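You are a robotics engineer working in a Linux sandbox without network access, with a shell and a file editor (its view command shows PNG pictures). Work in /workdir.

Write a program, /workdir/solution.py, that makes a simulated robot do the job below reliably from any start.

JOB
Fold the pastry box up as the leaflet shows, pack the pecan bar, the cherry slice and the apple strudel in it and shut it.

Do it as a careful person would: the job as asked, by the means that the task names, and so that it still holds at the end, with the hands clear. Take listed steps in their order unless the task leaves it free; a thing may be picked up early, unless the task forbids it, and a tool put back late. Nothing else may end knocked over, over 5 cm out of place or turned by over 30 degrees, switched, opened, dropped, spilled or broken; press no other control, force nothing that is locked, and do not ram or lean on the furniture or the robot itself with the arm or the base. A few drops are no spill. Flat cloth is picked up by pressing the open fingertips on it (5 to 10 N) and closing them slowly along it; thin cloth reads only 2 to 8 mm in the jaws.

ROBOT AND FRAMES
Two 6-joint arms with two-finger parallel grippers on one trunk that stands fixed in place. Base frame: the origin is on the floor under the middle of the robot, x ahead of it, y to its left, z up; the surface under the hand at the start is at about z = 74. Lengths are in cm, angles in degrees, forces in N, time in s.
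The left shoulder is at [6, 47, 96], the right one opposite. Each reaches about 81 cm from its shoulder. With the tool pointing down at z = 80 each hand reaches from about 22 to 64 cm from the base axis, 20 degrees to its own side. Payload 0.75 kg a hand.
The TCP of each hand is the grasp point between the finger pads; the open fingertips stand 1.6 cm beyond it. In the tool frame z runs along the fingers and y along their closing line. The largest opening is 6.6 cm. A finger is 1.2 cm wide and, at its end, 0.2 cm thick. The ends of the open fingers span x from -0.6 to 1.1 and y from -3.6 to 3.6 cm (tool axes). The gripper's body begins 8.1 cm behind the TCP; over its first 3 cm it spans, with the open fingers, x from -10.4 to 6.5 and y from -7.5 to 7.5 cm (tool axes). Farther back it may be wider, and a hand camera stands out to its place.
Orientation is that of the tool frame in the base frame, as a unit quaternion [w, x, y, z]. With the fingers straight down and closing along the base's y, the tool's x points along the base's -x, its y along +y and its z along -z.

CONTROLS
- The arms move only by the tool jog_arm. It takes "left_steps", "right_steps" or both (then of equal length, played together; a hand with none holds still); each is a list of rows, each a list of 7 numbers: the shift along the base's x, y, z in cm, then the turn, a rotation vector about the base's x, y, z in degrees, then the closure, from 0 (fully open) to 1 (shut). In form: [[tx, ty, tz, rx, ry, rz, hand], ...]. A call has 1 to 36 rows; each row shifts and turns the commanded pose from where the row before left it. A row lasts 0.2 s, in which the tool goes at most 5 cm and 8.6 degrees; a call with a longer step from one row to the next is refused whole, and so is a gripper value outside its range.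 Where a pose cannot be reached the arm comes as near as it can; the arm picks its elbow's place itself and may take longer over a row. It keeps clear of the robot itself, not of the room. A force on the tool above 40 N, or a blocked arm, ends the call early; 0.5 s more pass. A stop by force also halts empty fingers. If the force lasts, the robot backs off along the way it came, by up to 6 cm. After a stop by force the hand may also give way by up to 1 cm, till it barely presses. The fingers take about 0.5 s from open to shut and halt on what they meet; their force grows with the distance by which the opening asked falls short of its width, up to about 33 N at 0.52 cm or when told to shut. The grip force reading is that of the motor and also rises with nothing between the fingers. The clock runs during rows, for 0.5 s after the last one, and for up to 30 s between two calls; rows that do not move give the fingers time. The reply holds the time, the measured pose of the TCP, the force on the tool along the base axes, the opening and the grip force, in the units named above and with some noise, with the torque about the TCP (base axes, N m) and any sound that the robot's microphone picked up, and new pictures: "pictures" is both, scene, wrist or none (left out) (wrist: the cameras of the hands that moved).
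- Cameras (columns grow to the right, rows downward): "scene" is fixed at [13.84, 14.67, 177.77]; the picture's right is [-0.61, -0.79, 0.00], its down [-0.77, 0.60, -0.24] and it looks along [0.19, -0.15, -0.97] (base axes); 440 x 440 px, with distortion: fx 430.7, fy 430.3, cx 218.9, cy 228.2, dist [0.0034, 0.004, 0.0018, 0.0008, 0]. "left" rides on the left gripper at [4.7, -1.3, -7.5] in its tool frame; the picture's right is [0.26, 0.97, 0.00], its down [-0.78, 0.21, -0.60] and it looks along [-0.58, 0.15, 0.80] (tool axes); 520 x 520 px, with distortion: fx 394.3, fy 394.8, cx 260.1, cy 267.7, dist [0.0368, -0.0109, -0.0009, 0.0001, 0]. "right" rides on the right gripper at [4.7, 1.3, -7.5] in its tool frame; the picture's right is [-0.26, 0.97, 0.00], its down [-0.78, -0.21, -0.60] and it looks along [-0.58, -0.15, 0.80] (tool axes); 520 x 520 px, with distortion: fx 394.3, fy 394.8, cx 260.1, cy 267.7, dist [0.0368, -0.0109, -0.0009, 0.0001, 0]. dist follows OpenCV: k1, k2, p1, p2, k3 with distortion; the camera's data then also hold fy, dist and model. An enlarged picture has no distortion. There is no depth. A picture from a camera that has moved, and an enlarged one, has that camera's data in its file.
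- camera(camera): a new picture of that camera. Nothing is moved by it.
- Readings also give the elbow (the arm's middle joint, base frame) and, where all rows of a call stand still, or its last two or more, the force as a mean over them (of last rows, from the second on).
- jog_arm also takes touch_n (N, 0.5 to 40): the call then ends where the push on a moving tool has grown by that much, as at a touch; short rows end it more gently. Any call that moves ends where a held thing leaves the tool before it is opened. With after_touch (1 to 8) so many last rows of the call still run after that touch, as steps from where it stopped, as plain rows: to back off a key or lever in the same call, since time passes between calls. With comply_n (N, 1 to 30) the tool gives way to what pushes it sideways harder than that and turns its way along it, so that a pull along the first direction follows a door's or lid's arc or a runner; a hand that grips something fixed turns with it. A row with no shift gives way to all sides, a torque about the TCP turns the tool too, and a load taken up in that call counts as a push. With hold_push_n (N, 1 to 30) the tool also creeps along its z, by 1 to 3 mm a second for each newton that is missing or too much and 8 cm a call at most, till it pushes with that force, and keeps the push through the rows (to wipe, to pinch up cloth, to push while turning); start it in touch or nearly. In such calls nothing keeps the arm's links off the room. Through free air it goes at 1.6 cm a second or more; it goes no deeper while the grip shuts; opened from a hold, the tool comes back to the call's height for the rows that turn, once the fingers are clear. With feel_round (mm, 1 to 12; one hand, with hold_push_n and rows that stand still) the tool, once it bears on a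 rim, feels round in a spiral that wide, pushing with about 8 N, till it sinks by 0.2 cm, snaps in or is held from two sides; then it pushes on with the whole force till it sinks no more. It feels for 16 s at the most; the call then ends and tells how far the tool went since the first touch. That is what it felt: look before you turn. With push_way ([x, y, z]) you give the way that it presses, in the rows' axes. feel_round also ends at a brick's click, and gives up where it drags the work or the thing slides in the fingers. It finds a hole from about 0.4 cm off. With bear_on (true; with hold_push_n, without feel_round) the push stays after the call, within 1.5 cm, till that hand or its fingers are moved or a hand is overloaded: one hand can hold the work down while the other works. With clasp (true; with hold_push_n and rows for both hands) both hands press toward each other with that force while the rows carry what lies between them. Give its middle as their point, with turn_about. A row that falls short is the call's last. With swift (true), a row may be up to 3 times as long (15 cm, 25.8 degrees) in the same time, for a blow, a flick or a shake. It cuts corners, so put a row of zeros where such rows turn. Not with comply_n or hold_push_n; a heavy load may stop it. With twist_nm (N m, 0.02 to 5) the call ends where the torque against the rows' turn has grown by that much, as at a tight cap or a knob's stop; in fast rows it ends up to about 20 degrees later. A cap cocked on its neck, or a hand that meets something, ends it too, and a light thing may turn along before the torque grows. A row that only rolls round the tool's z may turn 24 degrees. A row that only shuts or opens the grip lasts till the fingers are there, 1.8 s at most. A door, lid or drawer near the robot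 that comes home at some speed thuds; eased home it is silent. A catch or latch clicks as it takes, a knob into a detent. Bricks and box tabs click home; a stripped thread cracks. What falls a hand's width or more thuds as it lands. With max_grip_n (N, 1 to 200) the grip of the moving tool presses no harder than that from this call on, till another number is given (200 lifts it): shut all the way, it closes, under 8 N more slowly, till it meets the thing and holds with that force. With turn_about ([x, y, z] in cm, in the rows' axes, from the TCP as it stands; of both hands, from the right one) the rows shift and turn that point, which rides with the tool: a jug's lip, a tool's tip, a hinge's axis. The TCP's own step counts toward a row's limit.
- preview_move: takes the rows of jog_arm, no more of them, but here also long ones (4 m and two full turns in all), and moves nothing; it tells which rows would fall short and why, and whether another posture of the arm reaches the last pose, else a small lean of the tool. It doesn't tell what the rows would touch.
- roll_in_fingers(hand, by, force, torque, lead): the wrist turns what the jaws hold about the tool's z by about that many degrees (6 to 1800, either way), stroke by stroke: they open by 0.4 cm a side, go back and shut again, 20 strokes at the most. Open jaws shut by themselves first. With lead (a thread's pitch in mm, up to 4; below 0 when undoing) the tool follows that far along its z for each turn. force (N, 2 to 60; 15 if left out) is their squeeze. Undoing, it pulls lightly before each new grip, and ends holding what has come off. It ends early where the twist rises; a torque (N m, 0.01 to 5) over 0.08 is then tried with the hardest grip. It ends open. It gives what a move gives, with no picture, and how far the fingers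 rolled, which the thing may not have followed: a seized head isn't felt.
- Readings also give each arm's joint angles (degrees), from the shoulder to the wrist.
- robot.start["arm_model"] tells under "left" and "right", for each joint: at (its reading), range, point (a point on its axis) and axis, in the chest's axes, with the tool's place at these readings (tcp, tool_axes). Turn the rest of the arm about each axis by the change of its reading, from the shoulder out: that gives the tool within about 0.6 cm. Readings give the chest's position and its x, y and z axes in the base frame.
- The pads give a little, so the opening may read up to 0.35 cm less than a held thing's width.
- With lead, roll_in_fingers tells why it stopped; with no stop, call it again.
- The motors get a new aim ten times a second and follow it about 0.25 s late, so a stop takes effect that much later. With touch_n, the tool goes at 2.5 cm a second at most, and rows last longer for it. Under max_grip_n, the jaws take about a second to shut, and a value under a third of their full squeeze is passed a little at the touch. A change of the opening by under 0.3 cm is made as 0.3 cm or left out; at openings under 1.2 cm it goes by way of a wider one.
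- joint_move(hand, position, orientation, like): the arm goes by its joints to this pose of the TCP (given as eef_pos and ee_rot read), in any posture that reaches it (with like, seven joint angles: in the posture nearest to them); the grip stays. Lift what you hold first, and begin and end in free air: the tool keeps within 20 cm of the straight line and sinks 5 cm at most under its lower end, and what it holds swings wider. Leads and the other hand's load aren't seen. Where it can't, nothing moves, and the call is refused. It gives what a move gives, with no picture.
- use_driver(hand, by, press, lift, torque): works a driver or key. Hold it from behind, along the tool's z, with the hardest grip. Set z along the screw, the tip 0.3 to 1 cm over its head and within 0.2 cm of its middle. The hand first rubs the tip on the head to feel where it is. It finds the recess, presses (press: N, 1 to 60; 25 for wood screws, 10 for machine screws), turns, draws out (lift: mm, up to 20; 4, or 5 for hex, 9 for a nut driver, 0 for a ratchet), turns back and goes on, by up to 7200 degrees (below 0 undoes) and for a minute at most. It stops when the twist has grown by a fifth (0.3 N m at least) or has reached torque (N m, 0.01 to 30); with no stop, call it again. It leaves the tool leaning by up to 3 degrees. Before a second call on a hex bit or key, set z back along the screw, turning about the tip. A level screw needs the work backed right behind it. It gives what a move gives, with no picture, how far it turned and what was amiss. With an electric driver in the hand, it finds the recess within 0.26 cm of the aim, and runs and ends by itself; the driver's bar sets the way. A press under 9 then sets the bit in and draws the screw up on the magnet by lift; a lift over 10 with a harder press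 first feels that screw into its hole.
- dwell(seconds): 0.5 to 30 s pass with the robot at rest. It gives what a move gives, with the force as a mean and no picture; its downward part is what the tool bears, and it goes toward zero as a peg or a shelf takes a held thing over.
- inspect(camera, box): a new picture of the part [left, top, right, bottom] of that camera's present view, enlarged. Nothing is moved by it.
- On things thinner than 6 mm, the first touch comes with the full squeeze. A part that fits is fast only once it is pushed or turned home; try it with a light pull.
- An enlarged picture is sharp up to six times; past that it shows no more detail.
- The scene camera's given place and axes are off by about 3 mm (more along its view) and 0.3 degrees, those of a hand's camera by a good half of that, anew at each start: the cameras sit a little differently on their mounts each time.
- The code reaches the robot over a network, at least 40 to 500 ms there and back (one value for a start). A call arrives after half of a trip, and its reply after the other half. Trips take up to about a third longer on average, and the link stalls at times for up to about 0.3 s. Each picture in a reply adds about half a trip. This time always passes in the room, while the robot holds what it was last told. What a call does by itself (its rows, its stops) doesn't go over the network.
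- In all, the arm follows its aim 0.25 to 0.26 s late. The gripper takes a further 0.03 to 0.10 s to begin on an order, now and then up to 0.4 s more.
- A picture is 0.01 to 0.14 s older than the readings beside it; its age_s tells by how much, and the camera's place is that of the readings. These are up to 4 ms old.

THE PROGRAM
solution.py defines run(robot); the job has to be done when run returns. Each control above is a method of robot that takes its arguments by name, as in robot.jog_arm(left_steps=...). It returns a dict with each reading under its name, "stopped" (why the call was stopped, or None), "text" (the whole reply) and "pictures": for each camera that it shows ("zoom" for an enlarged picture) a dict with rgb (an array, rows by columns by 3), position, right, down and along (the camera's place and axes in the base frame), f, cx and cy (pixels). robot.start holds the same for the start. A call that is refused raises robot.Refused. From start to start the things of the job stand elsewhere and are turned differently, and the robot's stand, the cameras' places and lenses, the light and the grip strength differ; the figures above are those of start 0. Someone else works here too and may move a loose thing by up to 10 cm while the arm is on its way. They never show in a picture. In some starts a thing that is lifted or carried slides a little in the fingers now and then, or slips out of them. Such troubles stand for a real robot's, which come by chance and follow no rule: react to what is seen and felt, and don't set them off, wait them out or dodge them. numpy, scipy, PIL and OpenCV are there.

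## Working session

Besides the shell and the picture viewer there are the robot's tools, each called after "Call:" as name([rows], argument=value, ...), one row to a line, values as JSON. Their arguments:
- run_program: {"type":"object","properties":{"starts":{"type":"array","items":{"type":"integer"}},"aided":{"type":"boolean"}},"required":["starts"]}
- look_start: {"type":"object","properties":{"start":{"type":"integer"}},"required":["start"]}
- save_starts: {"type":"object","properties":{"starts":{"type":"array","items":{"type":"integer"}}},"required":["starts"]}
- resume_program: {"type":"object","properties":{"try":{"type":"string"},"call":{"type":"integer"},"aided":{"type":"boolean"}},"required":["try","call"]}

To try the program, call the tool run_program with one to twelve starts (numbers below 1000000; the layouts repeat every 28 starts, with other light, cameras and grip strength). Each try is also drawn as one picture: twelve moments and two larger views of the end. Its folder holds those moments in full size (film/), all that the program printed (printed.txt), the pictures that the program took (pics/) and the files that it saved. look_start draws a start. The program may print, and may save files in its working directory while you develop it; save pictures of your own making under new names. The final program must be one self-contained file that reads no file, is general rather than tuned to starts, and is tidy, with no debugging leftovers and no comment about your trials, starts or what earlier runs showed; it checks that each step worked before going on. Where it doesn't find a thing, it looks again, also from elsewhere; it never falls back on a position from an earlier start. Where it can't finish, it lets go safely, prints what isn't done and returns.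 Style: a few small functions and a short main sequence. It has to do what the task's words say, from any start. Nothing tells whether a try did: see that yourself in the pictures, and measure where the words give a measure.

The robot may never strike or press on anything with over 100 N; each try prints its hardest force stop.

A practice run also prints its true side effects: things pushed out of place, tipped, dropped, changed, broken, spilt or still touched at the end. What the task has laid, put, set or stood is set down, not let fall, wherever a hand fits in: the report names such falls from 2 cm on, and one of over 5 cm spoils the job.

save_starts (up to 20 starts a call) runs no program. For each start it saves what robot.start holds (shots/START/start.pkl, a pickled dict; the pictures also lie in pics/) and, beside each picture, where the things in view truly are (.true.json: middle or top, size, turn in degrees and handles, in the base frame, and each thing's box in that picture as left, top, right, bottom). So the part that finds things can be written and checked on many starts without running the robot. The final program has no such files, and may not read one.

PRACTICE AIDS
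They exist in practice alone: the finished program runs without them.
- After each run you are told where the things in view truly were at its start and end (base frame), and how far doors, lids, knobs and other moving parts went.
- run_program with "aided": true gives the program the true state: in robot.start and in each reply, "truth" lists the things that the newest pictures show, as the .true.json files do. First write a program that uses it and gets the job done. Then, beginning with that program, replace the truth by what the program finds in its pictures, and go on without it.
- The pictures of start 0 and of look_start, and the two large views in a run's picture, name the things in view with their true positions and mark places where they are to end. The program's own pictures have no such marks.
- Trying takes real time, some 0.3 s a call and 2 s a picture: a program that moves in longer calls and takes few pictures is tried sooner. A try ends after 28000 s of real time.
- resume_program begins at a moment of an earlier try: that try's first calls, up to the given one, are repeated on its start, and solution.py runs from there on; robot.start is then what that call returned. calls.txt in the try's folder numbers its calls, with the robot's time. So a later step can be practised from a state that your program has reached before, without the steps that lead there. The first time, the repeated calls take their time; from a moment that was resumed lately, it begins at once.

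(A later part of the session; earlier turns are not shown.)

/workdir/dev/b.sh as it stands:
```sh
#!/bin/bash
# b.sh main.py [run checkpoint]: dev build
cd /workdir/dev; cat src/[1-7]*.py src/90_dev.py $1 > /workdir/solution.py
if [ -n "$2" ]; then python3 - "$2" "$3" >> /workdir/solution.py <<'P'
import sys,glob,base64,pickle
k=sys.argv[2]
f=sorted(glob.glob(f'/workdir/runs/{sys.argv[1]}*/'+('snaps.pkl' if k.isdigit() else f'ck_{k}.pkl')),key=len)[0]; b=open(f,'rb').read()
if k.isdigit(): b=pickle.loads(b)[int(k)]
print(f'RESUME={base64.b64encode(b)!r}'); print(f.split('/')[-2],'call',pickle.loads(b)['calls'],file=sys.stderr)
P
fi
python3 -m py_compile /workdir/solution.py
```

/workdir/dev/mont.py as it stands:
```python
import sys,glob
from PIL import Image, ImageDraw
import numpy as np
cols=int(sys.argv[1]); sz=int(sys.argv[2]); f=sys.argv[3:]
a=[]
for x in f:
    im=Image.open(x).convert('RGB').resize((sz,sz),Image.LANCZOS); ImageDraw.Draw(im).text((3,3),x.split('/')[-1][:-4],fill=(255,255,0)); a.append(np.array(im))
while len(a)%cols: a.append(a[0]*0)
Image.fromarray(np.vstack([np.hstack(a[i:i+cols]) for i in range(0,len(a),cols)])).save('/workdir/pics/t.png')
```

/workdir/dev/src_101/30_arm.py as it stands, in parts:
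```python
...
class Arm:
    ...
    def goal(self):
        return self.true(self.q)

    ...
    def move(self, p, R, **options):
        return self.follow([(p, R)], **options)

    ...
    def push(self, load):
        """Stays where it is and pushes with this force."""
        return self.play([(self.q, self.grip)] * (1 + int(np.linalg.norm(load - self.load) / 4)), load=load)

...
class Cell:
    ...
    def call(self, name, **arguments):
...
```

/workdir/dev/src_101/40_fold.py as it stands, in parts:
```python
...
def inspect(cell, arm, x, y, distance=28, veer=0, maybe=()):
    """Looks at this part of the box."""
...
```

```bash
cd /workdir; cat > solution.py <<'E'
import numpy as np, cv2
def run(robot):
    r=robot.start
    for k in ('left_eef_pos','left_ee_rot','left_contact_force','left_opening','right_eef_pos','right_ee_rot','right_contact_force','right_opening','right_grip_force','stopped'):
        print(k,r.get(k))
    T={}
    for cam in ('right','left','scene'):
        r=robot.camera(camera=cam)
        for t in r.get('truth') or []: T[t['name']]=t
    p=r['pictures']['scene']
    P=np.array(r['right_eef_pos'])
    Q=(P-p['position'])@np.column_stack([p['right'],p['down'],p['along']]); u=p['f']*Q[:2]/Q[2]+[p['cx'],p['cy']]
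    w=14*p['f']/Q[2]; u=np.clip(u,w,440-w)
    robot.inspect(camera='scene',box=[int(x) for x in (u[0]-w,u[1]-w,u[0]+w,u[1]+w)])
    print(' '.join(f"{n.replace('pastry box ','')}={t['now']}" for n,t in T.items() if 'now' in t))
    t=T.get('pastry box'); print(t and (t['centre'],t['yaw'],t['tilt']))
E
sed -n '900,960p' runs/101_start115/calls.txt | awk '{printf "%s:%s:%s ", $1,$2,substr($4,1,2)}'; echo; sed -n '330,430p' runs/101_start117/calls.txt | awk '{printf "%s:%s:%s ", $1,$2,substr($4,1,2)}'; echo; awk '/==== raised/,0' runs/102_start115/log.txt | cut -c1-170
```

```text
900:1757.5:jo 901:1761.5:jo 902:1762.9:jo 903:1763.8:jo 904:1764.8:jo 905:1765.8:jo 906:1766.9:jo 907:1768.4:jo 908:1770.0:jo 909:1771.8:jo 910:1772.8:jo 911:1779.0:jo 912:1780.8:jo 913:1782.2:jo 914:1784.0:jo 915:1785.1:jo 916:1789.9:jo 917:1793.0:jo 918:1793.4:ca 919:1798.6:jo 920:1801.6:jo 921:1803.2:jo 922:1803.5:ca 923:1808.8:jo 924:1809.8:jo 925:1813.0:jo 926:1813.3:ca 927:1818.5:jo 928:1821.6:jo 929:1821.8:ca 930:1829.0:jo 931:1834.2:jo 932:1836.2:jo 933:1837.6:jo 934:1839.4:jo 935:1841.9:jo 936:1842.2:ca 937:1850.4:jo 938:1852.0:jo 939:1853.0:jo 940:1861.0:jo 941:1864.0:jo 942:1868.1:jo 943:1869.5:jo 944:1870.5:jo 945:1871.7:jo 946:1872.7:jo 947:1873.9:jo 948:1875.9:jo 949:1878.1:jo 950:1880.5:jo 951:1882.2:jo 952:1884.5:jo 953:1886.3:jo 954:1887.8:jo 955:1890.6:jo 956:1892.0:jo 957:1894.8:jo 958:1899.4:jo 959:1905.6:jo 960:1907.4:jo 
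330:609.4:jo 331:612.2:jo 332:615.3:jo 333:617.5:jo 334:619.3:jo 335:622.3:jo 336:623.5:jo 337:630.0:jo 338:632.8:jo 339:633.2:ca 340:639.7:jo 341:640.9:jo 342:643.0:jo 343:644.6:jo 344:645.6:jo 345:650.1:jo 346:652.7:jo 347:655.5:jo 348:658.5:jo 349:660.6:jo 350:662.4:jo 351:665.5:jo 352:666.7:jo 353:672.7:jo 354:674.9:jo 355:675.2:ca 356:677.6:jo 357:679.8:jo 358:681.0:jo 359:685.7:jo 360:693.2:jo 361:694.2:jo 362:698.9:jo 363:700.8:jo 364:701.7:jo 365:703.1:jo 366:704.1:jo 367:706.1:jo 368:709.1:jo 369:711.8:jo 370:712.0:ca 371:716.3:jo 372:717.3:jo 373:719.1:jo 374:720.7:jo 375:725.1:jo 376:727.8:jo 377:730.8:jo 378:734.0:jo 379:735.8:jo 380:737.6:jo 381:740.6:jo 382:741.8:jo 383:745.4:jo 384:747.0:jo 385:747.4:ca 386:753.8:jo 387:754.9:jo 388:756.3:jo 389:757.9:jo 390:762.3:jo 391:765.1:jo 392:767.9:jo 393:770.7:jo 394:772.7:jo 395:774.5:jo 396:777.5:jo 397:778.7:jo 398:784.4:jo 399:785.8:jo 400:786.1:ca 401:791.6:jo 402:792.8:jo 403:794.5:jo 404:796.7:jo 405:797.7:jo 406:799.1:jo 407:800.7:jo 408:806.6:jo 409:809.6:jo 410:810.9:jo 411:816.4:jo 412:818.4:jo 413:818.6:ca 414:825.1:jo 415:826.3:jo 416:827.9:jo 417:830.2:jo 418:831.2:jo 419:832.3:jo 420:833.4:jo 421:834.6:jo 422:836.3:jo 423:842.1:jo 424:845.1:jo 425:846.4:jo 426:851.8:jo 427:854.7:jo 428:855.1:ca 429:861.4:jo 430:862.6:jo 
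==== raised call 845 t=1654.8 front=90.2 top=88.5 inner=91.0 back=16.1 lid=10.1 flap=93.6 left=89.1 LFE=90.3 LBE=93.7 LW=84.1 right=89.1 RFE=90.3 RBE=93.4 RW=67.9 @42.8,2
846l 6.6,35.6,17.9 e-0.4,-0.6,-0.1 F10,3,-3 w4.02/0   
847l 7.1,36.4,17.9 e-0.0,0.2,-0.1 F10,2,-3 w4.02/0   
848l 7.0,36.4,18.0 e-0.1,0.2,-0.1 F-5,-1,1 w6.59/0   
849l 7.3,13.8,12.9 e0.2,6.5,4.2 F-8,4,2 w6.59/0  lid=6.6 
850l 7.8,8.5,8.5 e0.7,1.0,0.0 F-9,7,3 w6.59/0  back=90.7 lid=12.6 
851l 6.5,6.6,8.9 e0.7,0.8,0.1 F-8,8,2 w5.11/1  lid=13.7 RW=92.0 
852l 6.4,5.9,8.4 e0.8,1.1,0.1 F-12,11,4 w5.15/2  lid=23.4 
853l 6.4,5.8,8.3 e0.9,1.0,-0.0 F16,-3,1 w5.15/1  lid=25.9 RW=92.6 
854l 6.3,5.7,8.2 e0.9,0.9,-0.1 F20,-5,2 w5.15/2  lid=27.6 RW=93.9 
855l 6.2,5.6,8.1 e0.7,0.9,-0.2 F4,6,1 w5.11/1  lid=29.0 RW=96.3 
856l 6.0,5.4,7.9 e0.4,0.7,-0.4 F-6,12,5 w5.15/2  lid=32.8 RBE=95.0 RW=100.8 
857l 6.1,5.1,7.5 e0.3,1.0,-0.5 F-16,14,3 w5.23/5  lid=39.0 RBE=98.5 RW=97.3 
858l 6.6,4.7,7.2 e0.7,1.4,-0.3 F-10,11,5 w5.19/3  back=91.2 lid=48.1 RBE=103.8 RW=85.6 
859l 7.1,3.9,7.1 e0.7,1.2,-0.5 F15,-4,-2 w5.85/0  lid=60.6 RBE=105.4 RW=86.8 
860l 6.5,2.5,7.3 e0.3,0.5,-0.5 F10,-5,-3 w4.95/0  lid=69.2 RBE=104.0 
861l 5.7,1.2,7.4 e0.9,0.9,-0.0 F7,0,-0 w2.38/1  lid=72.3 flap=94.2 RBE=103.2 
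862r -0.1,-7.9,5.2 e-0.1,0.0,-0.2 F-4,-3,14 w1.01/0  front=89.9 top=90.5 inner=90.1 lid=71.7 flap=109.7 LFE=89.9 RFE=89.9 
863l 5.3,-0.4,6.8 e1.5,1.2,0.4 F-3,7,7 w0.20/0  front=89.5 lid=78.9 flap=122.9 LFE=89.6 RFE=89.6 RBE=102.2 
864l 4.7,-0.3,6.8 e1.7,1.2,0.4 F7,-1,3 w0.16/0  back=90.7 lid=79.2 RBE=94.8 
865l 4.6,-0.3,6.8 e1.7,1.3,0.4 F8,-1,4 w0.20/0  RBE=93.9 
866l 4.6,-0.3,6.8 e1.7,1.3,0.4 F13,-3,7 w0.20/0  lid=79.8 
867l 4.6,-0.2,6.7 e1.6,1.3,0.3 F6,1,8 w0.20/0  back=89.3 lid=81.5 
868r -0.1,-7.9,5.2 e-0.1,0.0,-0.2 F-8,-6,3 w1.01/0  front=89.4 back=88.4 lid=82.7 flap=122.2 
869r 0.2,-15.8,13.3 e0.2,0.1,-0.1 F9,5,-5 w1.25/0  top=89.5 inner=89.6 back=90.7 lid=85.2 flap=93.9 LW=87.4 @41.9,1.2,-1 
870l 3.7,-3.1,4.9 e-0.2,-0.0,-0.3 F-1,1,9 w0.20/0  lid=91.6 right=89.5 
871l 3.7,-3.1,4.9 e-0.2,-0.0,-0.2 F-3,3,2 w0.20/0   
872l 3.8,-3.1,18.8 e-0.1,-0.0,-0.3 F1,-1,-6 w0.20/0   
873r -12.8,-35.7,26.3 e-0.0,0.3,-0.1 F7,4,1 w1.25/0   
874l -5.0,12.9,26.7 e-0.1,-0.0,-0.3 F10,-8,1 w0.20/0  left=89.5 
875l -5.1,12.9,26.7 e-0.1,0.0,-0.3 F12,-12,3 w6.55/0   
   look FAILED 0.34 [42, 90, 83, 67]
877l -6.0,9.5,26.4 e-0.2,-0.1,-0.2 F-9,10,-5 w6.55/0   
878   look64 q=0.55 136 [31, 101, 120, 112] step [ 0.1  0.1 -1.8  0.4  0.3 -0. ] err [-0.3 -0.  -1.1] back=88±1(91) lid=90±1(92) flap=90±5(94) LW=89±1(88) RW=90±5(88)
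879l -5.0,12.9,26.7 e0.0,0.1,-0.3 F11,-10,2 w6.55/0   
880   look65 q=0.53 103 [103, 92, 97, 100] step [ 0.   0.1  0.6 -0.1 -0.2 -0. ] err [-0.2 -0.1 -0.7] flap=90±5(94) LW=89±1(88) RW=88±5(88)
881l -13.1,32.5,26.5 e-0.0,-0.0,0.1 F6,-4,3 w6.55/0   
882r -6.5,-8.7,25.2 e-0.3,0.1,-0.4 F-8,-11,-5 w1.25/0   
883r -6.4,-8.6,25.3 e-0.2,0.2,-0.3 F-9,-12,-5 w6.59/0   
884   look66 q=0.60 220 [173, 196, 217, 215] step [-0.1 -0.   0.6  0.2 -0.1 -0. ] err [-0.1 -0.2 -0.2] LW=91±1(88) RW=88±5(88)
885r -11.5,-34.9,26.3 e-0.1,0.4,-0.1 F7,3,3 w6.59/0   
==== shut_box call 885 t=1759.8 front=89.4 top=89.5 inner=89.6 back=90.6 lid=91.6 flap=93.6 left=89.5 LFE=89.6 LBE=93.9 LW=87.6 right=89.5 RFE=89.6 RBE=93.7 RW=87.6 @41.9
==== end call 887 t 1770.6 front=89.4 top=89.5 inner=89.6 back=90.6 lid=91.6 flap=93.6 left=89.5 LFE=89.6 LBE=93.9 LW=87.6 right=89.5 RFE=89.6 RBE=93.7 RW=87.6 @41.9,1.2,
```

```bash
cd /workdir/runs/101_start117/pics; python3 /workdir/dev/mont.py 4 330 403_left.png 419_right.png 435_right.png 451_right.png 465_right.png 481_right.png 495_right.png 511_right.png 523_right.png 535_right.png 548_right.png 629_right.png; awk '/==== fold_all_ears/,/==== lifted/' /workdir/runs/102_start117/log.txt | cut -c1-200
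```

```text
==== fold_all_ears call 350 t=700.9 inner=27.1 left=76.0 LFE=94.5 LBE=94.6 right=74.1 RFE=95.4 RBE=95.0 @39.1,14.6,-11
351r 3.0,-19.2,9.6 e-0.0,0.1,-0.0 F7,8,-4 w6.55/0   
352r 3.0,-19.3,6.6 e-0.0,0.0,0.1 F1,1,3 w6.55/0   
353r 3.0,-19.4,6.5 e-0.0,-0.0,-0.1 F0,-2,1 w0.30/0   
354r 2.9,-19.3,0.6 e-0.1,0.1,0.1 F-4,-4,4 w0.30/0   
355r 3.1,-18.3,0.6 e0.1,0.1,0.1 F-4,-6,3 w0.30/0   
356r 3.5,-17.3,1.6 e0.5,-0.4,-0.2 F1,-6,1 w0.23/0  inner=40.8 
357r 3.1,-8.7,6.7 e0.1,0.3,0.6 F-4,-11,2 w4.62/0  front=77.4 top=9.5 inner=51.5 
358r 2.9,-18.4,7.7 e-0.1,0.0,-0.2 F6,9,-4 w5.93/0  front=36.8 inner=27.9 
359r 3.0,-18.4,12.5 e-0.0,-0.0,-0.1 F0,2,-5 w5.93/0   
360r 0.6,-18.4,18.3 e0.1,0.1,-0.0 F-6,-13,-3 w5.93/0   
361r 0.6,-18.4,18.3 e0.0,0.1,-0.0 F-1,-2,0 w6.59/0   
362   look30 q=0.58 326 [229, 318, 230, 233] step [-0.  -0.1  0.9  0.5  0.1  0. ] err [-0.  -0.   0.4] front=33±1(37) top=4±5(1) inner=31±4(28)
==== lifted call 362 t=732.0 front=36.7 inner=27.9 left=76.0 LFE=94.5 LBE=94.5 right=74.1 RFE=95.3 RBE=95.0 @39.3,14.8,-10
```

View /workdir/pics/t.png

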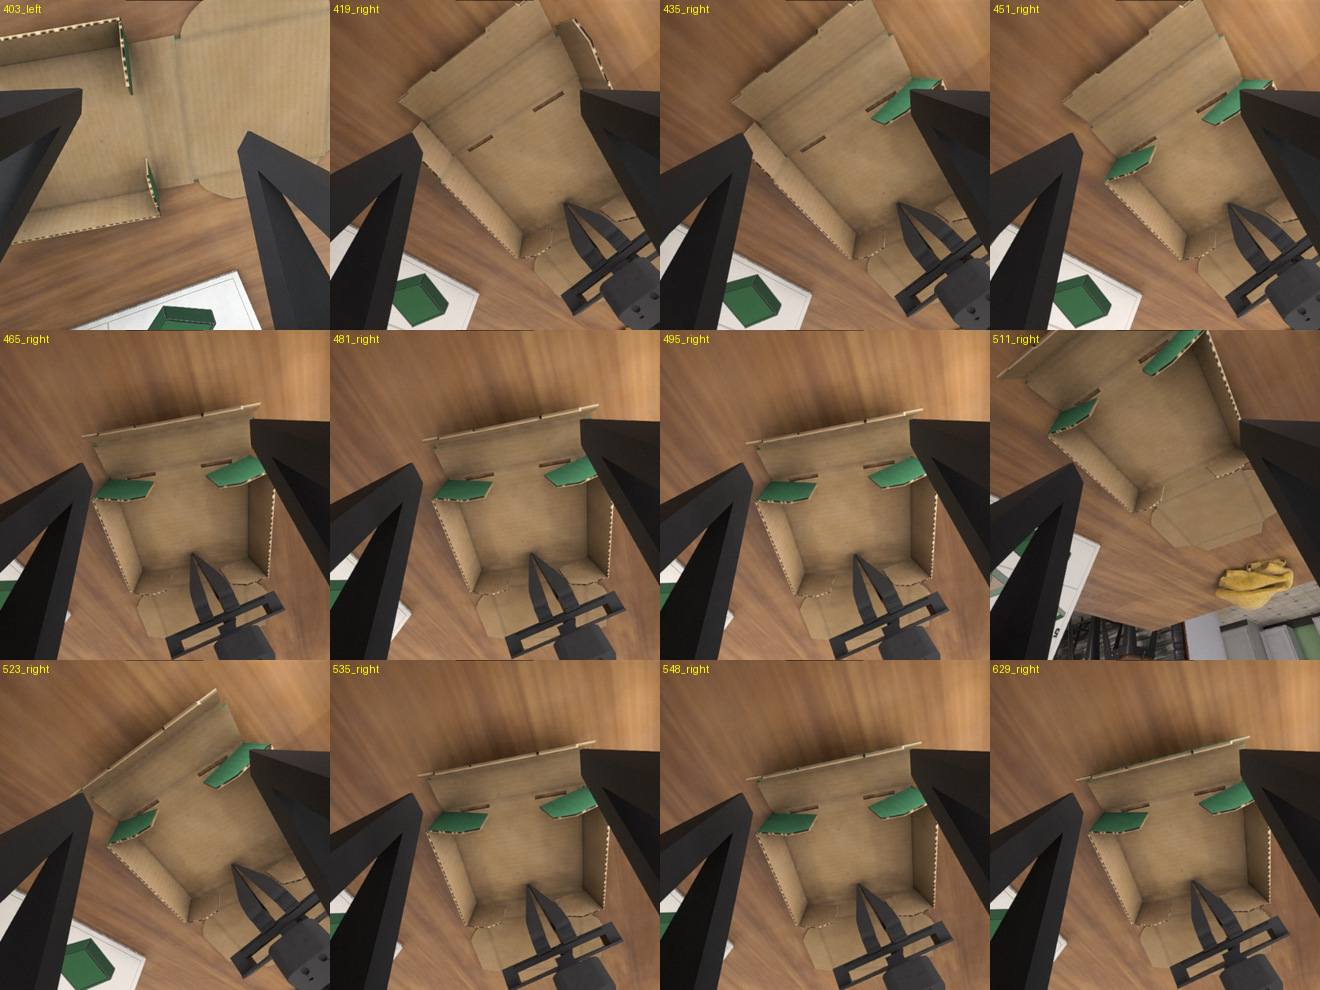

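Call:
resume_program(try="101_start117", call=406, aided=true)

```text
start 117: the program crashed; ended at 800 s after 3 calls; force stops 0; side effects: bake box is still touched; picture: runs/103_start117/film.png
truly, at the start (base frame, cm): pastry box middle [41.4, 11.9, 74.1], turned -32.0 degrees; pecan bar middle [54.4, -28.5, 75.6], turned -166.0 degrees; pastry box inside top [41.5, 12.0, 74.3], turned -32.0 degrees; cherry slice middle [47.3, -30.4, 75.5], turned -166.0 degrees; apple strudel middle [40.1, -32.3, 75.8], turned -168.0 degrees; baking tray middle [47.3, -30.4, 74.5], turned -165.0 degrees; pastry box inner wall middle [32.8, -2.0, 74.1], turned to -0.0 degrees (shut 90.0, open 0.0); pastry box wall top middle [34.2, 0.2, 74.1], turned to -0.0 degrees (shut 90.0, open 0.0); pastry box front wall middle [35.5, 2.4, 74.1], turned to -0.0 degrees (shut 90.0, open 0.0); pastry box left front ear middle [26.3, 7.8, 74.1], turned to -0.0 degrees (shut 90.0, open 0.0); pastry box right front ear middle [44.5, -3.4, 74.1], turned to -0.0 degrees (shut 90.0, open 0.0); pastry box left side middle [32.3, 17.5, 74.1], turned to 0.0 degrees (shut 90.0, open 0.0); pastry box right side middle [50.5, 6.3, 74.1], turned to 0.0 degrees (shut 90.0, open 0.0); pastry box back wall middle [47.3, 21.4, 74.1], turned to -0.0 degrees (shut 90.0, open 0.0); pastry box left back ear middle [38.2, 26.9, 74.1], turned to 0.0 degrees (shut 90.0, open 0.0); pastry box right back ear middle [56.3, 15.8, 74.1], turned to 0.0 degrees (shut 90.0, open 0.0)
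truly, at the end (base frame, cm): pastry box middle [39.0, 14.5, 74.1], turned -11.0 degrees; pecan bar middle [54.4, -28.5, 75.6], turned -166.0 degrees; cherry slice middle [47.3, -30.4, 75.5], turned -166.0 degrees; apple strudel middle [40.1, -32.3, 75.8], turned -168.0 degrees; pastry box inner wall middle [36.0, -1.2, 75.4], turned to 32.0 degrees (shut 90.0, open 0.0); pastry box back wall middle [41.1, 25.5, 74.1], turned to 0.0 degrees (shut 90.0, open 0.0); pastry box wall top middle [36.4, 1.0, 74.2], turned to 1.2 degrees (shut 90.0, open 0.0); pastry box left back ear middle [33.9, 24.0, 77.1], turned to 95.0 degrees (shut 90.0, open 0.0); pastry box right back ear middle [47.1, 21.5, 77.0], turned to 94.8 degrees (shut 90.0, open 0.0); pastry box front wall middle [36.9, 3.5, 74.2], turned to 0.1 degrees (shut 90.0, open 0.0); pastry box left side middle [30.0, 16.2, 76.3], turned to 70.1 degrees (shut 90.0, open 0.0); pastry box right front ear middle [43.7, 5.1, 77.1], turned to 94.4 degrees (shut 90.0, open 0.0); pastry box right side middle [47.9, 12.8, 76.3], turned to 73.4 degrees (shut 90.0, open 0.0); pastry box left front ear middle [31.1, 7.6, 77.2], turned to 95.0 degrees (shut 90.0, open 0.0); pastry box lid middle [43.1, 36.0, 74.1], turned to -0.0 degrees (shut 90.0, open 0.0); pastry box left lid wing middle [33.6, 38.1, 74.2], turned to 0.0 degrees (shut 90.0, open 0.0)
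truly, parts that move: pastry box inner wall turns from 90 (shut) to 0 (open) degrees: -0 at the start, -0.1 to 68.9 on the way, 32 at the end; pastry box wall top turns from 90 (shut) to 0 (open) degrees: -0 at the start, -0 to 14.6 on the way, 1.2 at the end; pastry box front wall turns from 90 (shut) to 0 (open) degrees: -0 at the start, -0.1 to 0.3 on the way, 0.1 at the end; pastry box left front ear turns from 90 (shut) to 0 (open) degrees: -0 at the start, -0.3 to 172 on the way, 95 at the end; pastry box right front ear turns from 90 (shut) to 0 (open) degrees: -0 at the start, -0.2 to 172 on the way, 94.4 at the end; pastry box left side turns from 90 (shut) to 0 (open) degrees: 0 at the start, 0 to 129.2 on the way, 70.1 at the end; pastry box right side turns from 90 (shut) to 0 (open) degrees: 0 at the start, 0 to 131.1 on the way, 73.4 at the end; pastry box back wall turns from 90 (shut) to 0 (open) degrees: -0 at the start, -0.3 to 0.2 on the way, 0 at the end
left_eef_pos [39.99, 21.23, 76.12]
left_ee_rot [0.257, 0.717, 0.641, -0.097]
left_contact_force [-0.6, 0.4, 11.8]
left_opening 0.13
right_eef_pos [38.78, -4.7, 76.04]
right_ee_rot [0.019, 0.103, 0.953, 0.284]
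right_contact_force [-5.9, -5.6, 3.2]
right_opening 0.29
right_grip_force 0.0
stopped None
Traceback (most recent call last):
  File "solution.py", line 11, in run
    P=np.array(r['right_eef_pos'])
               ~^^^^^^^^^^^^^^^^^
KeyError: 'right_eef_pos'
```

Call:
resume_program(try="101_start115", call=952, aided=true)

```text
start 115: the program crashed; ended at 1886 s after 3 calls; force stops 0; side effects: bake box roll is still touched; bake box lid is still touched; bake box flap is still touched; picture: runs/104_start115/film.png
truly, at the start (base frame, cm): pastry box middle [40.9, 9.1, 74.1], turned -43.0 degrees; pecan bar middle [57.4, -26.8, 75.6], turned -139.0 degrees; pastry box inside top [41.0, 9.2, 74.3], turned -43.0 degrees; cherry slice middle [51.9, -31.7, 75.5], turned -139.0 degrees; apple strudel middle [46.3, -36.6, 75.8], turned -141.0 degrees; pastry box front wall middle [33.3, 1.0, 74.1], turned to -0.0 degrees (shut 90.0, open 0.0); pastry box wall top middle [31.5, -0.9, 74.1], turned to -0.0 degrees (shut 90.0, open 0.0); pastry box inner wall middle [29.7, -2.8, 74.1], turned to -0.0 degrees (shut 90.0, open 0.0); pastry box right front ear middle [40.8, -6.5, 74.1], turned to -0.0 degrees (shut 90.0, open 0.0); pastry box left front ear middle [25.3, 8.1, 74.1], turned to -0.0 degrees (shut 90.0, open 0.0); pastry box right side middle [48.7, 1.8, 74.1], turned to 0.0 degrees (shut 90.0, open 0.0); pastry box left side middle [33.2, 16.4, 74.1], turned to 0.0 degrees (shut 90.0, open 0.0); baking tray middle [51.9, -31.7, 74.5], turned -138.0 degrees; pastry box back wall middle [48.6, 17.2, 74.1], turned to -0.0 degrees (shut 90.0, open 0.0); pastry box right back ear middle [56.3, 9.9, 74.1], turned to 0.0 degrees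 (shut 90.0, open 0.0); pastry box left back ear middle [40.8, 24.5, 74.1], turned to 0.0 degrees (shut 90.0, open 0.0)
truly, at the end (base frame, cm): pastry box middle [40.7, 2.3, 74.1], turned 9.0 degrees; pecan bar middle [45.3, 4.0, 75.5], turned 11.0 degrees; cherry slice middle [40.6, 2.7, 75.4], turned -169.0 degrees; apple strudel middle [36.1, 1.7, 75.7], turned -171.0 degrees; pastry box wall top middle [42.0, -6.2, 78.6], turned to 90.7 degrees (shut 90.0, open 0.0); pastry box lid flap middle [41.8, -4.7, 79.4], turned to 121.8 degrees (shut 90.0, open 0.0); pastry box front wall middle [42.1, -6.5, 76.4], turned to 90.3 degrees (shut 90.0, open 0.0); pastry box right lid wing middle [48.7, 3.5, 78.2], turned to 87.3 degrees (shut 90.0, open 0.0); pastry box lid middle [40.7, 2.8, 79.9], turned to 80.8 degrees (shut 90.0, open 0.0); pastry box right side middle [49.1, 3.5, 76.4], turned to 89.3 degrees (shut 90.0, open 0.0); pastry box back wall middle [39.4, 11.0, 76.4], turned to 90.7 degrees (shut 90.0, open 0.0); pastry box left lid wing middle [32.8, 1.0, 78.2], turned to 87.4 degrees (shut 90.0, open 0.0); pastry box left side middle [32.4, 1.0, 76.4], turned to 89.3 degrees (shut 90.0, open 0.0); baking tray middle [51.9, -31.7, 74.5], turned -138.0 degrees; box leaflet middle [83.5, 9.7, 87.3], turned -72.0 degrees
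truly, parts that move: pastry box front wall turns from 90 (shut) to 0 (open) degrees: -0 at the start, -0.1 to 91.6 on the way, 90.3 at the end; pastry box wall top turns from 90 (shut) to 0 (open) degrees: -0 at the start, -0 to 90.7 on the way, 90.7 at the end; pastry box inner wall turns from 90 (shut) to 0 (open) degrees: -0 at the start, -0 to 121.6 on the way, 89.9 at the end; pastry box right front ear turns from 90 (shut) to 0 (open) degrees: -0 at the start, -0 to 172 on the way, 89.9 at the end; pastry box left front ear turns from 90 (shut) to 0 (open) degrees: -0 at the start, -1.3 to 172 on the way, 89.9 at the end; pastry box right side turns from 90 (shut) to 0 (open) degrees: 0 at the start, 0 to 133.9 on the way, 89.3 at the end; pastry box left side turns from 90 (shut) to 0 (open) degrees: 0 at the start, 0 to 134.8 on the way, 89.3 at the end; pastry box back wall turns from 90 (shut) to 0 (open) degrees: -0 at the start, -1.6 to 90.9 on the way, 90.7 at the end
left_eef_pos [45.53, 2.85, 81.93]
left_ee_rot [0.296, 0.588, 0.714, -0.24]
left_contact_force [-5.5, 7.9, 7.8]
left_opening 0.2
right_eef_pos [43.18, -6.84, 80.63]
right_ee_rot [-0.009, -0.07, 0.919, 0.388]
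right_contact_force [-3.4, -3.8, 14.1]
right_opening 0.97
right_grip_force 0.0
stopped None
Traceback (most recent call last):
  File "solution.py", line 11, in run
    P=np.array(r['right_eef_pos'])
               ~^^^^^^^^^^^^^^^^^
KeyError: 'right_eef_pos'
```

```bash
cd /workdir; sed -i "s/P=np.array(r\['right_eef_pos'\])/P=np.array(robot.start['right_eef_pos'])/" solution.py; cp solution.py dev/probe.py; ls runs/103_start117/pics runs/104_start115/pics; python3 dev/mont.py 3 440 $(ls runs/103_start117/pics/*.png | tail -n 3) $(ls runs/104_start115/pics/*.png | tail -n 3)
```

```text
runs/103_start117/pics:
459_right.json
459_right.png
460_left.json
460_left.png
461_scene.json
461_scene.png

runs/104_start115/pics:
1022_right.json
1022_right.png
1023_left.json
1023_left.png
1024_scene.json
1024_scene.png
```

View /workdir/pics/t.png

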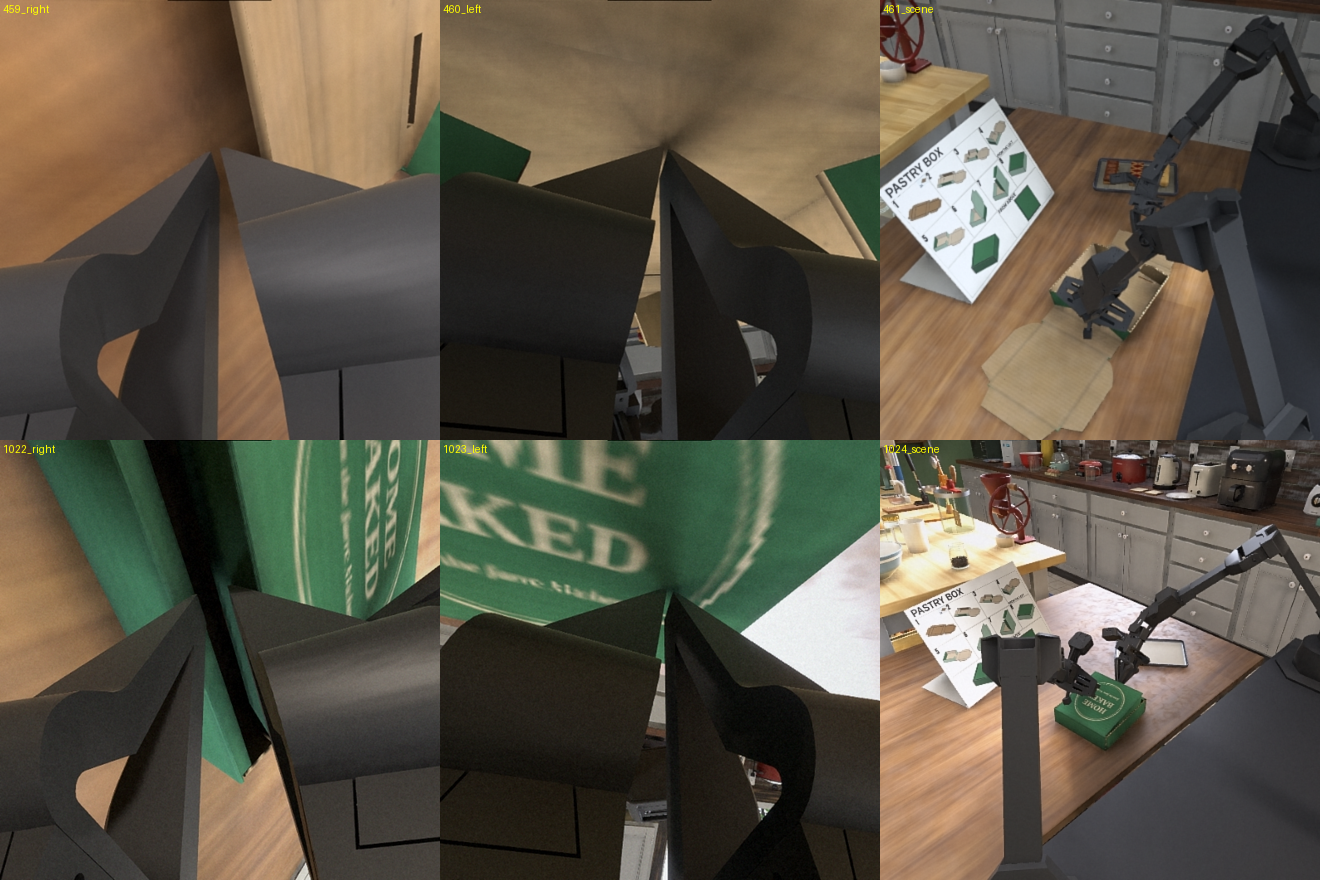

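```bash
cd /workdir; cat > solution.py <<'E'
import numpy as np, cv2
T={}
def show(r,tag):
    for t in r.get('truth') or []: T[t['name'].replace('pastry box ','')]=t
    t=T.get('pastry box')
    print(tag,r.get('right_eef_pos'),r.get('right_contact_force'),r.get('right_opening'),' '.join(f"{n}={T[n]['now']}" for n in ('front wall','wall top','inner wall','lid','lid flap') if n in T),t and (t['centre'],t['yaw'],t['tilt']))
def run(robot):
    r=robot.start
    show(robot.camera(camera='scene'),'s'); show(robot.camera(camera='right'),'s')
    robot.inspect(camera='right',box=[180,120,320,260])
    g=1-1.2/6.6
    for i in range(4):
        show(robot.jog_arm(right_steps=[[0,0,0.3,0,0,0,g]],pictures='none'),f'up{i}')
    robot.inspect(camera='right',box=[180,120,320,260])
    for i in range(6):
        show(robot.jog_arm(right_steps=[[0.08,-0.5,0.5,0,0,0,g]],pictures='none'),f'out{i}')
        if i in (1,5): robot.inspect(camera='right',box=[130,70,370,310])
E
```

```text
(no output)
```

Call:
resume_program(try="101_start115", call=952, aided=true)

```text
start 115: the program ran to its end; ended at 1897 s after 16 calls; force stops 0; side effects: bake box lid is still touched; picture: runs/105_start115/film.png
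truly, at the start (base frame, cm): pastry box middle [40.9, 9.1, 74.1], turned -43.0 degrees; pecan bar middle [57.4, -26.8, 75.6], turned -139.0 degrees; pastry box inside top [41.0, 9.2, 74.3], turned -43.0 degrees; cherry slice middle [51.9, -31.7, 75.5], turned -139.0 degrees; apple strudel middle [46.3, -36.6, 75.8], turned -141.0 degrees; pastry box front wall middle [33.3, 1.0, 74.1], turned to -0.0 degrees (shut 90.0, open 0.0); pastry box wall top middle [31.5, -0.9, 74.1], turned to -0.0 degrees (shut 90.0, open 0.0); pastry box inner wall middle [29.7, -2.8, 74.1], turned to -0.0 degrees (shut 90.0, open 0.0); pastry box right front ear middle [40.8, -6.5, 74.1], turned to -0.0 degrees (shut 90.0, open 0.0); pastry box left front ear middle [25.3, 8.1, 74.1], turned to -0.0 degrees (shut 90.0, open 0.0); pastry box right side middle [48.7, 1.8, 74.1], turned to 0.0 degrees (shut 90.0, open 0.0); pastry box left side middle [33.2, 16.4, 74.1], turned to 0.0 degrees (shut 90.0, open 0.0); baking tray middle [51.9, -31.7, 74.5], turned -138.0 degrees; pastry box back wall middle [48.6, 17.2, 74.1], turned to -0.0 degrees (shut 90.0, open 0.0); pastry box right back ear middle [56.3, 9.9, 74.1], turned to 0.0 degrees (shut 90.0, open 0.0); pastry box left back ear middle [40.8, 24.5, 74.1], turned to 0.0 degrees (shut 90.0, open 0.0)
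truly, at the end (base frame, cm): pastry box middle [40.4, 1.8, 74.1], turned 8.0 degrees; pastry box wall top middle [41.6, -6.7, 78.6], turned to 90.9 degrees (shut 90.0, open 0.0); pastry box lid flap middle [41.5, -6.0, 79.0], turned to 95.0 degrees (shut 90.0, open 0.0); pastry box right lid wing middle [48.4, 3.0, 78.0], turned to 87.4 degrees (shut 90.0, open 0.0); pastry box lid middle [40.4, 2.4, 79.7], turned to 82.2 degrees (shut 90.0, open 0.0); pastry box front wall middle [41.7, -7.0, 76.4], turned to 89.3 degrees (shut 90.0, open 0.0); pastry box inner wall middle [41.6, -6.3, 76.4], turned to 88.2 degrees (shut 90.0, open 0.0); pastry box right side middle [48.8, 3.0, 76.4], turned to 89.3 degrees (shut 90.0, open 0.0); pastry box back wall middle [39.2, 10.6, 76.4], turned to 90.5 degrees (shut 90.0, open 0.0); pastry box left lid wing middle [32.5, 0.7, 78.0], turned to 87.4 degrees (shut 90.0, open 0.0); pastry box left side middle [32.1, 0.7, 76.4], turned to 89.3 degrees (shut 90.0, open 0.0); baking tray middle [51.9, -31.7, 74.5], turned -138.0 degrees; box leaflet middle [83.5, 9.7, 87.3], turned -72.0 degrees
truly, parts that move: pastry box front wall turns from 90 (shut) to 0 (open) degrees: -0 at the start, -0 to 90.3 on the way, 89.3 at the end; pastry box wall top turns from 90 (shut) to 0 (open) degrees: -0 at the start, -0 to 91.3 on the way, 90.9 at the end; pastry box inner wall turns from 90 (shut) to 0 (open) degrees: -0 at the start, -0 to 89.9 on the way, 88.2 at the end; pastry box right front ear turns from 90 (shut) to 0 (open) degrees: -0 at the start, -0 to -0 on the way, -0 at the end; pastry box left front ear turns from 90 (shut) to 0 (open) degrees: -0 at the start, -0 to -0 on the way, -0 at the end; pastry box right side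 turns from 90 (shut) to 0 (open) degrees: 0 at the start, 0 to 89.3 on the way, 89.3 at the end; pastry box left side turns from 90 (shut) to 0 (open) degrees: 0 at the start, 0 to 89.3 on the way, 89.3 at the end; pastry box back wall turns from 90 (shut) to 0 (open) degrees: -0 at the start, -0 to 90.8 on the way, 90.5 at the end
s None None None front wall=90.3 wall top=90.7 lid=80.8 lid flap=121.8 ([40.7, 2.3, 74.1], 9.0, 0)
s None None None front wall=90.3 wall top=90.7 lid=80.8 lid flap=121.8 ([40.7, 2.3, 74.1], 9.0, 0)
up0 [43.18, -6.84, 80.64] [-2.3, -1.4, 12.2] 0.97 front wall=90.3 wall top=90.7 inner wall=89.9 lid=80.8 lid flap=121.7 ([40.7, 2.3, 74.1], 9.0, 0)
up1 [43.18, -6.88, 80.67] [3.4, 2.4, 8.0] 1.01 front wall=89.4 wall top=91.3 inner wall=89.3 lid=80.9 lid flap=121.4 ([40.7, 2.3, 74.1], 9.0, 0)
up2 [43.16, -6.91, 80.67] [5.8, 4.2, 5.2] 1.01 front wall=89.4 wall top=91.3 inner wall=89.3 lid=81.0 lid flap=121.3 ([40.7, 2.2, 74.1], 9.0, 0)
up3 [43.13, -6.96, 80.68] [8.8, 5.7, 1.7] 1.01 front wall=89.3 wall top=91.3 inner wall=89.0 lid=81.1 lid flap=121.1 ([40.7, 2.2, 74.1], 9.0, 0)
out0 [42.84, -7.26, 80.79] [8.7, 7.3, -1.1] 1.05 front wall=89.3 wall top=90.9 inner wall=88.2 lid=81.6 lid flap=119.4 ([40.5, 1.9, 74.1], 8.0, 0)
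out1 [42.57, -8.17, 80.53] [6.0, 4.9, -3.4] 1.21 front wall=89.3 wall top=90.9 inner wall=88.2 lid=82.1 lid flap=94.9 ([40.4, 1.8, 74.1], 8.0, 0)
out2 [42.63, -8.77, 80.66] [8.9, 6.3, -6.5] 1.21 front wall=89.3 wall top=90.9 inner wall=88.2 lid=82.1 lid flap=95.0 ([40.4, 1.8, 74.1], 8.0, 0)
out3 [42.71, -9.18, 81.14] [8.1, 6.0, -6.7] 1.21 front wall=89.3 wall top=90.9 inner wall=88.2 lid=82.1 lid flap=95.0 ([40.4, 1.8, 74.1], 8.0, 0)
out4 [42.75, -9.69, 81.69] [7.7, 6.3, -6.3] 1.21 front wall=89.3 wall top=90.9 inner wall=88.2 lid=82.2 lid flap=95.0 ([40.4, 1.8, 74.1], 8.0, 0)
out5 [42.93, -10.18, 82.17] [9.1, 6.2, -7.1] 1.21 front wall=89.3 wall top=90.9 inner wall=88.2 lid=82.2 lid flap=95.0 ([40.4, 1.8, 74.1], 8.0, 0)
```

```bash
cd /workdir; ls runs/105_start115/pics runs/101_start115/film; python3 dev/mont.py 3 440 $(ls runs/105_start115/pics/*zoom*.png | tail -n 4) $(ls runs/101_start115/film/* | tail -n 2)
```

```text
runs/101_start115/film:
00_0s.png
01_54s.png
02_104s.png
03_191s.png
04_301s.png
05_468s.png
06_677s.png
07_838s.png
08_1037s.png
09_1346s.png
10_1657s.png
11_2021s.png

runs/105_start115/pics:
1023_scene.json
1023_scene.png
1024_right.json
1024_right.png
1025_zoom.json
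1025_zoom.png
1030_zoom.json
1030_zoom.png
1033_zoom.json
1033_zoom.png
1038_zoom.json
1038_zoom.png
```

View /workdir/pics/t.png

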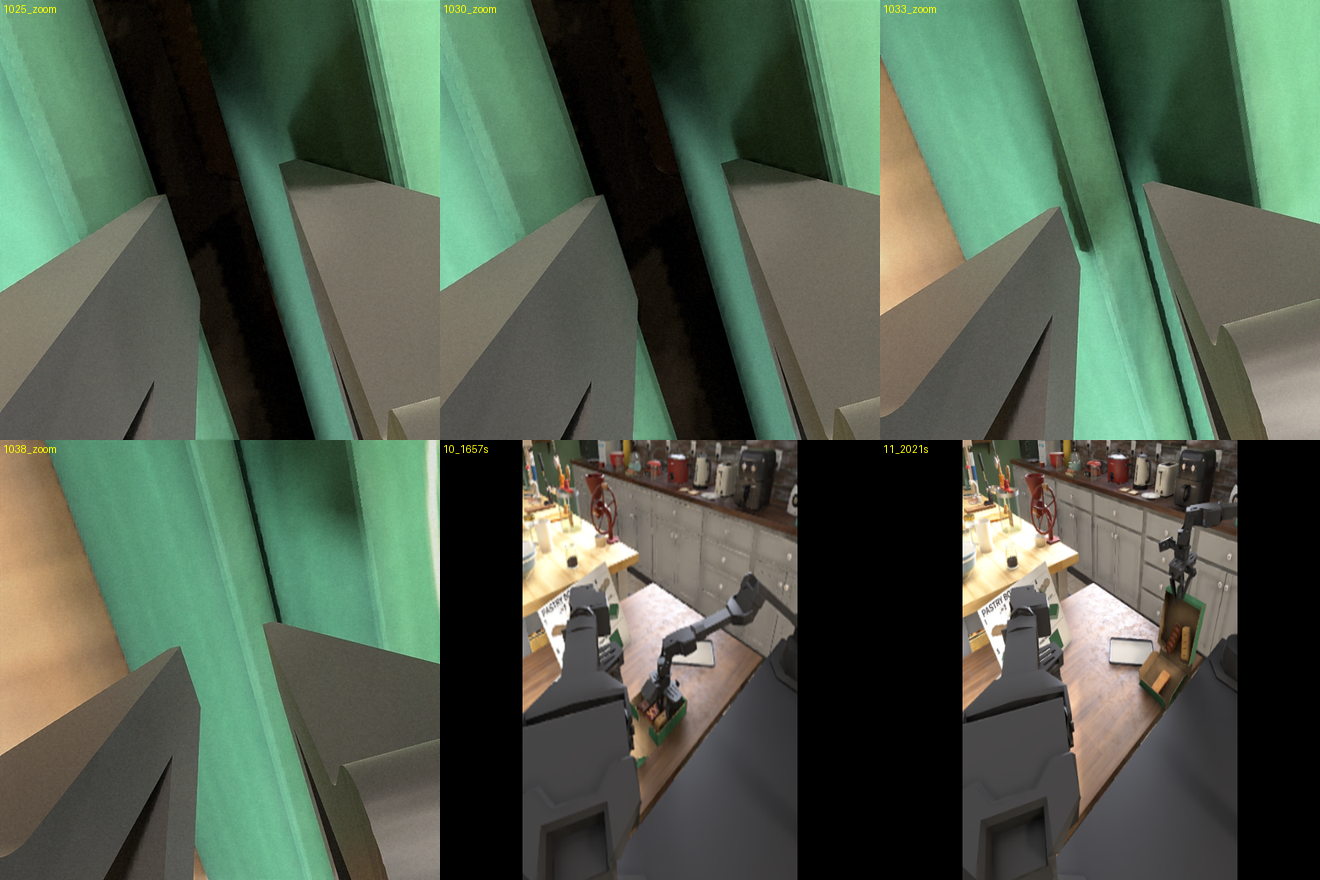

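```bash
cd /workdir/dev; cat > mp.py <<'E'
def main(cell):
    cell.verbose=1
    cell.call('camera',camera='scene'); cell.call('camera',camera='right')
    cell.box=Box([40.7,2.3,TABLE],Rz(9))
    guard,Y=cell.right,cell.box.R[:,1]
    guard.grip=1-1.2/OPEN; guard.load=-18*UP; guard.sent=guard.aim(guard.q); guard.guessed=False
    guard.push(np.zeros(3))
    cell.call('inspect',camera='right',box=[130,70,370,310])
    guard.move(guard.goal()[0] + 8 * (UP - Y), guard.goal()[1])
    cell.call('camera',camera='right'); cell.call('camera',camera='scene')
E
./b.sh mp.py
```

```text
(no output)
```

Call:
resume_program(try="101_start115", call=952, aided=true)

```text
start 115: the program ran to its end; ended at 1890 s after 7 calls; force stops 0; side effects: bake box roll is still touched; picture: runs/106_start115/film.png
truly, at the start (base frame, cm): pastry box middle [40.9, 9.1, 74.1], turned -43.0 degrees; pecan bar middle [57.4, -26.8, 75.6], turned -139.0 degrees; pastry box inside top [41.0, 9.2, 74.3], turned -43.0 degrees; cherry slice middle [51.9, -31.7, 75.5], turned -139.0 degrees; apple strudel middle [46.3, -36.6, 75.8], turned -141.0 degrees; pastry box front wall middle [33.3, 1.0, 74.1], turned to -0.0 degrees (shut 90.0, open 0.0); pastry box wall top middle [31.5, -0.9, 74.1], turned to -0.0 degrees (shut 90.0, open 0.0); pastry box inner wall middle [29.7, -2.8, 74.1], turned to -0.0 degrees (shut 90.0, open 0.0); pastry box right front ear middle [40.8, -6.5, 74.1], turned to -0.0 degrees (shut 90.0, open 0.0); pastry box left front ear middle [25.3, 8.1, 74.1], turned to -0.0 degrees (shut 90.0, open 0.0); pastry box right side middle [48.7, 1.8, 74.1], turned to 0.0 degrees (shut 90.0, open 0.0); pastry box left side middle [33.2, 16.4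, 74.1], turned to 0.0 degrees (shut 90.0, open 0.0); baking tray middle [51.9, -31.7, 74.5], turned -138.0 degrees; pastry box back wall middle [48.6, 17.2, 74.1], turned to -0.0 degrees (shut 90.0, open 0.0); pastry box right back ear middle [56.3, 9.9, 74.1], turned to 0.0 degrees (shut 90.0, open 0.0); pastry box left back ear middle [40.8, 24.5, 74.1], turned to 0.0 degrees (shut 90.0, open 0.0)
truly, at the end (base frame, cm): pastry box middle [42.7, -8.8, 78.3], turned 8.0 degrees; pecan bar middle [46.4, -4.6, 77.9], turned 11.0 degrees; pastry box inside top [42.7, -8.6, 78.4], turned 8.0 degrees; cherry slice middle [42.0, -4.9, 77.7], turned -172.0 degrees; apple strudel middle [36.9, -5.9, 78.1], turned -170.0 degrees; pastry box wall top middle [43.5, -14.2, 86.4], turned to 83.0 degrees (shut 90.0, open 0.0); pastry box front wall middle [43.7, -15.5, 84.5], turned to 89.4 degrees (shut 90.0, open 0.0); pastry box inner wall middle [43.6, -14.9, 84.3], turned to 96.1 degrees (shut 90.0, open 0.0); pastry box right back ear middle [47.3, 0.6, 76.3], turned to 89.0 degrees (shut 90.0, open 0.0); pastry box lid middle [41.8, -2.6, 85.1], turned to 65.8 degrees (shut 90.0, open 0.0); pastry box lid flap middle [42.7, -8.4, 91.3], turned to 92.1 degrees (shut 90.0, open 0.0); pastry box back wall middle [41.4, 0.3, 76.0], turned to 82.7 degrees (shut 90.0, open 0.0); pastry box right lid wing middle [50.0, -3.1, 84.4], turned to 86.9 degrees (shut 90.0, open 0.0); pastry box right side middle [50.9, -6.5, 80.3], turned to 89.3 degrees (shut 90.0, open 0.0); pastry box left lid wing middle [34.1, -5.5, 84.4], turned to 87.0 degrees (shut 90.0, open 0.0); pastry box left side middle [34.2, -9.0, 80.3], turned to 89.3 degrees (shut 90.0, open 0.0)
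truly, parts that move: pastry box front wall turns from 90 (shut) to 0 (open) degrees: -0 at the start, -0 to 90.3 on the way, 89.4 at the end; pastry box wall top turns from 90 (shut) to 0 (open) degrees: -0 at the start, -0 to 90.7 on the way, 83 at the end; pastry box inner wall turns from 90 (shut) to 0 (open) degrees: -0 at the start, -0 to 96.1 on the way, 96.1 at the end; pastry box right front ear turns from 90 (shut) to 0 (open) degrees: -0 at the start, -0 to -0 on the way, -0 at the end; pastry box left front ear turns from 90 (shut) to 0 (open) degrees: -0 at the start, -0 to -0 on the way, -0 at the end; pastry box right side turns from 90 (shut) to 0 (open) degrees: 0 at the start, 0 to 89.3 on the way, 89.3 at the end; pastry box left side turns from 90 (shut) to 0 (open) degrees: 0 at the start, 0 to 89.3 on the way, 89.3 at the end; pastry box back wall turns from 90 (shut) to 0 (open) degrees: -0 at the start, -0 to 90.7 on the way, 82.7 at the end
```

```bash
cd /workdir; cat runs/106*/log.txt | cut -c1-250; python3 dev/mont.py 2 440 $(ls runs/106*/pics/*.png | tail -n 3 | head -n 2)
```

```text
3r 0.7,-8.3,5.5 e-0.0,-0.0,0.0 F-6,-6,2 w0.97/0  front=90.0 top=90.7 back=90.7 lid=80.8 flap=121.7 left=89.3 LW=87.4 right=89.3 RW=87.3 @40.7,2.3,9 
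5r 0.9,-16.2,13.3 e0.2,0.1,-0.2 F10,3,-7 w1.21/1  front=89.4 top=83.0 inner=96.1 back=82.7 lid=65.8 flap=92.3 LW=87.0 RW=86.9 @42.8,-8.7,8 z78.3 tilt28 
==== end call 7 t 1889.1 front=89.4 top=83.0 inner=96.1 back=82.7 lid=65.8 flap=92.1 left=89.3 LW=87.0 right=89.3 RBE=89.0 RW=86.9 @42.7,-8.8,8 z78.3 tilt28
```

View /workdir/pics/t.png

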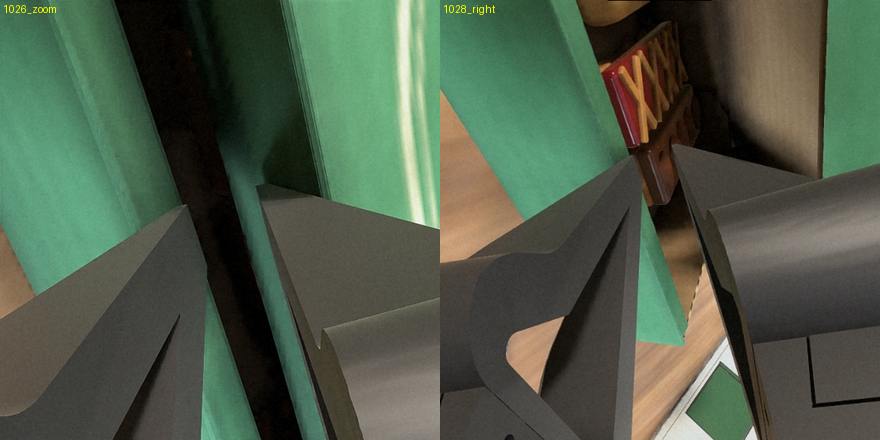

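```bash
cd /workdir/dev; cat > mp.py <<'E'
def main(cell):
    cell.verbose=1
    cell.call('camera',camera='scene'); cell.call('camera',camera='right')
    cell.box=Box([40.7,2.3,TABLE],Rz(9))
    arm,guard,Y=cell.left,cell.right,cell.box.R[:,1]
    guard.grip=1-1.2/OPEN; guard.load=-18*UP; guard.sent=guard.aim(guard.q); guard.guessed=False
    arm.grip=1-0.2/OPEN; arm.load=-3*UP; arm.sent=arm.aim(arm.q); arm.guessed=False
    guard.push(-5*UP)
    p,R=guard.goal()
    for d in (0.5,1,1.5,2):
        guard.move(p-d*Y,R,step=0.3)
    guard.move(p-2.5*Y+UP,R,step=0.3,load=np.zeros(3))
    cell.call('camera',camera='right')
    guard.move(guard.goal()[0] + 6 * (UP - Y), guard.goal()[1])
    cell.call('camera',camera='right'); cell.call('camera',camera='scene')
E
./b.sh mp.py
```

```text
(no output)
```

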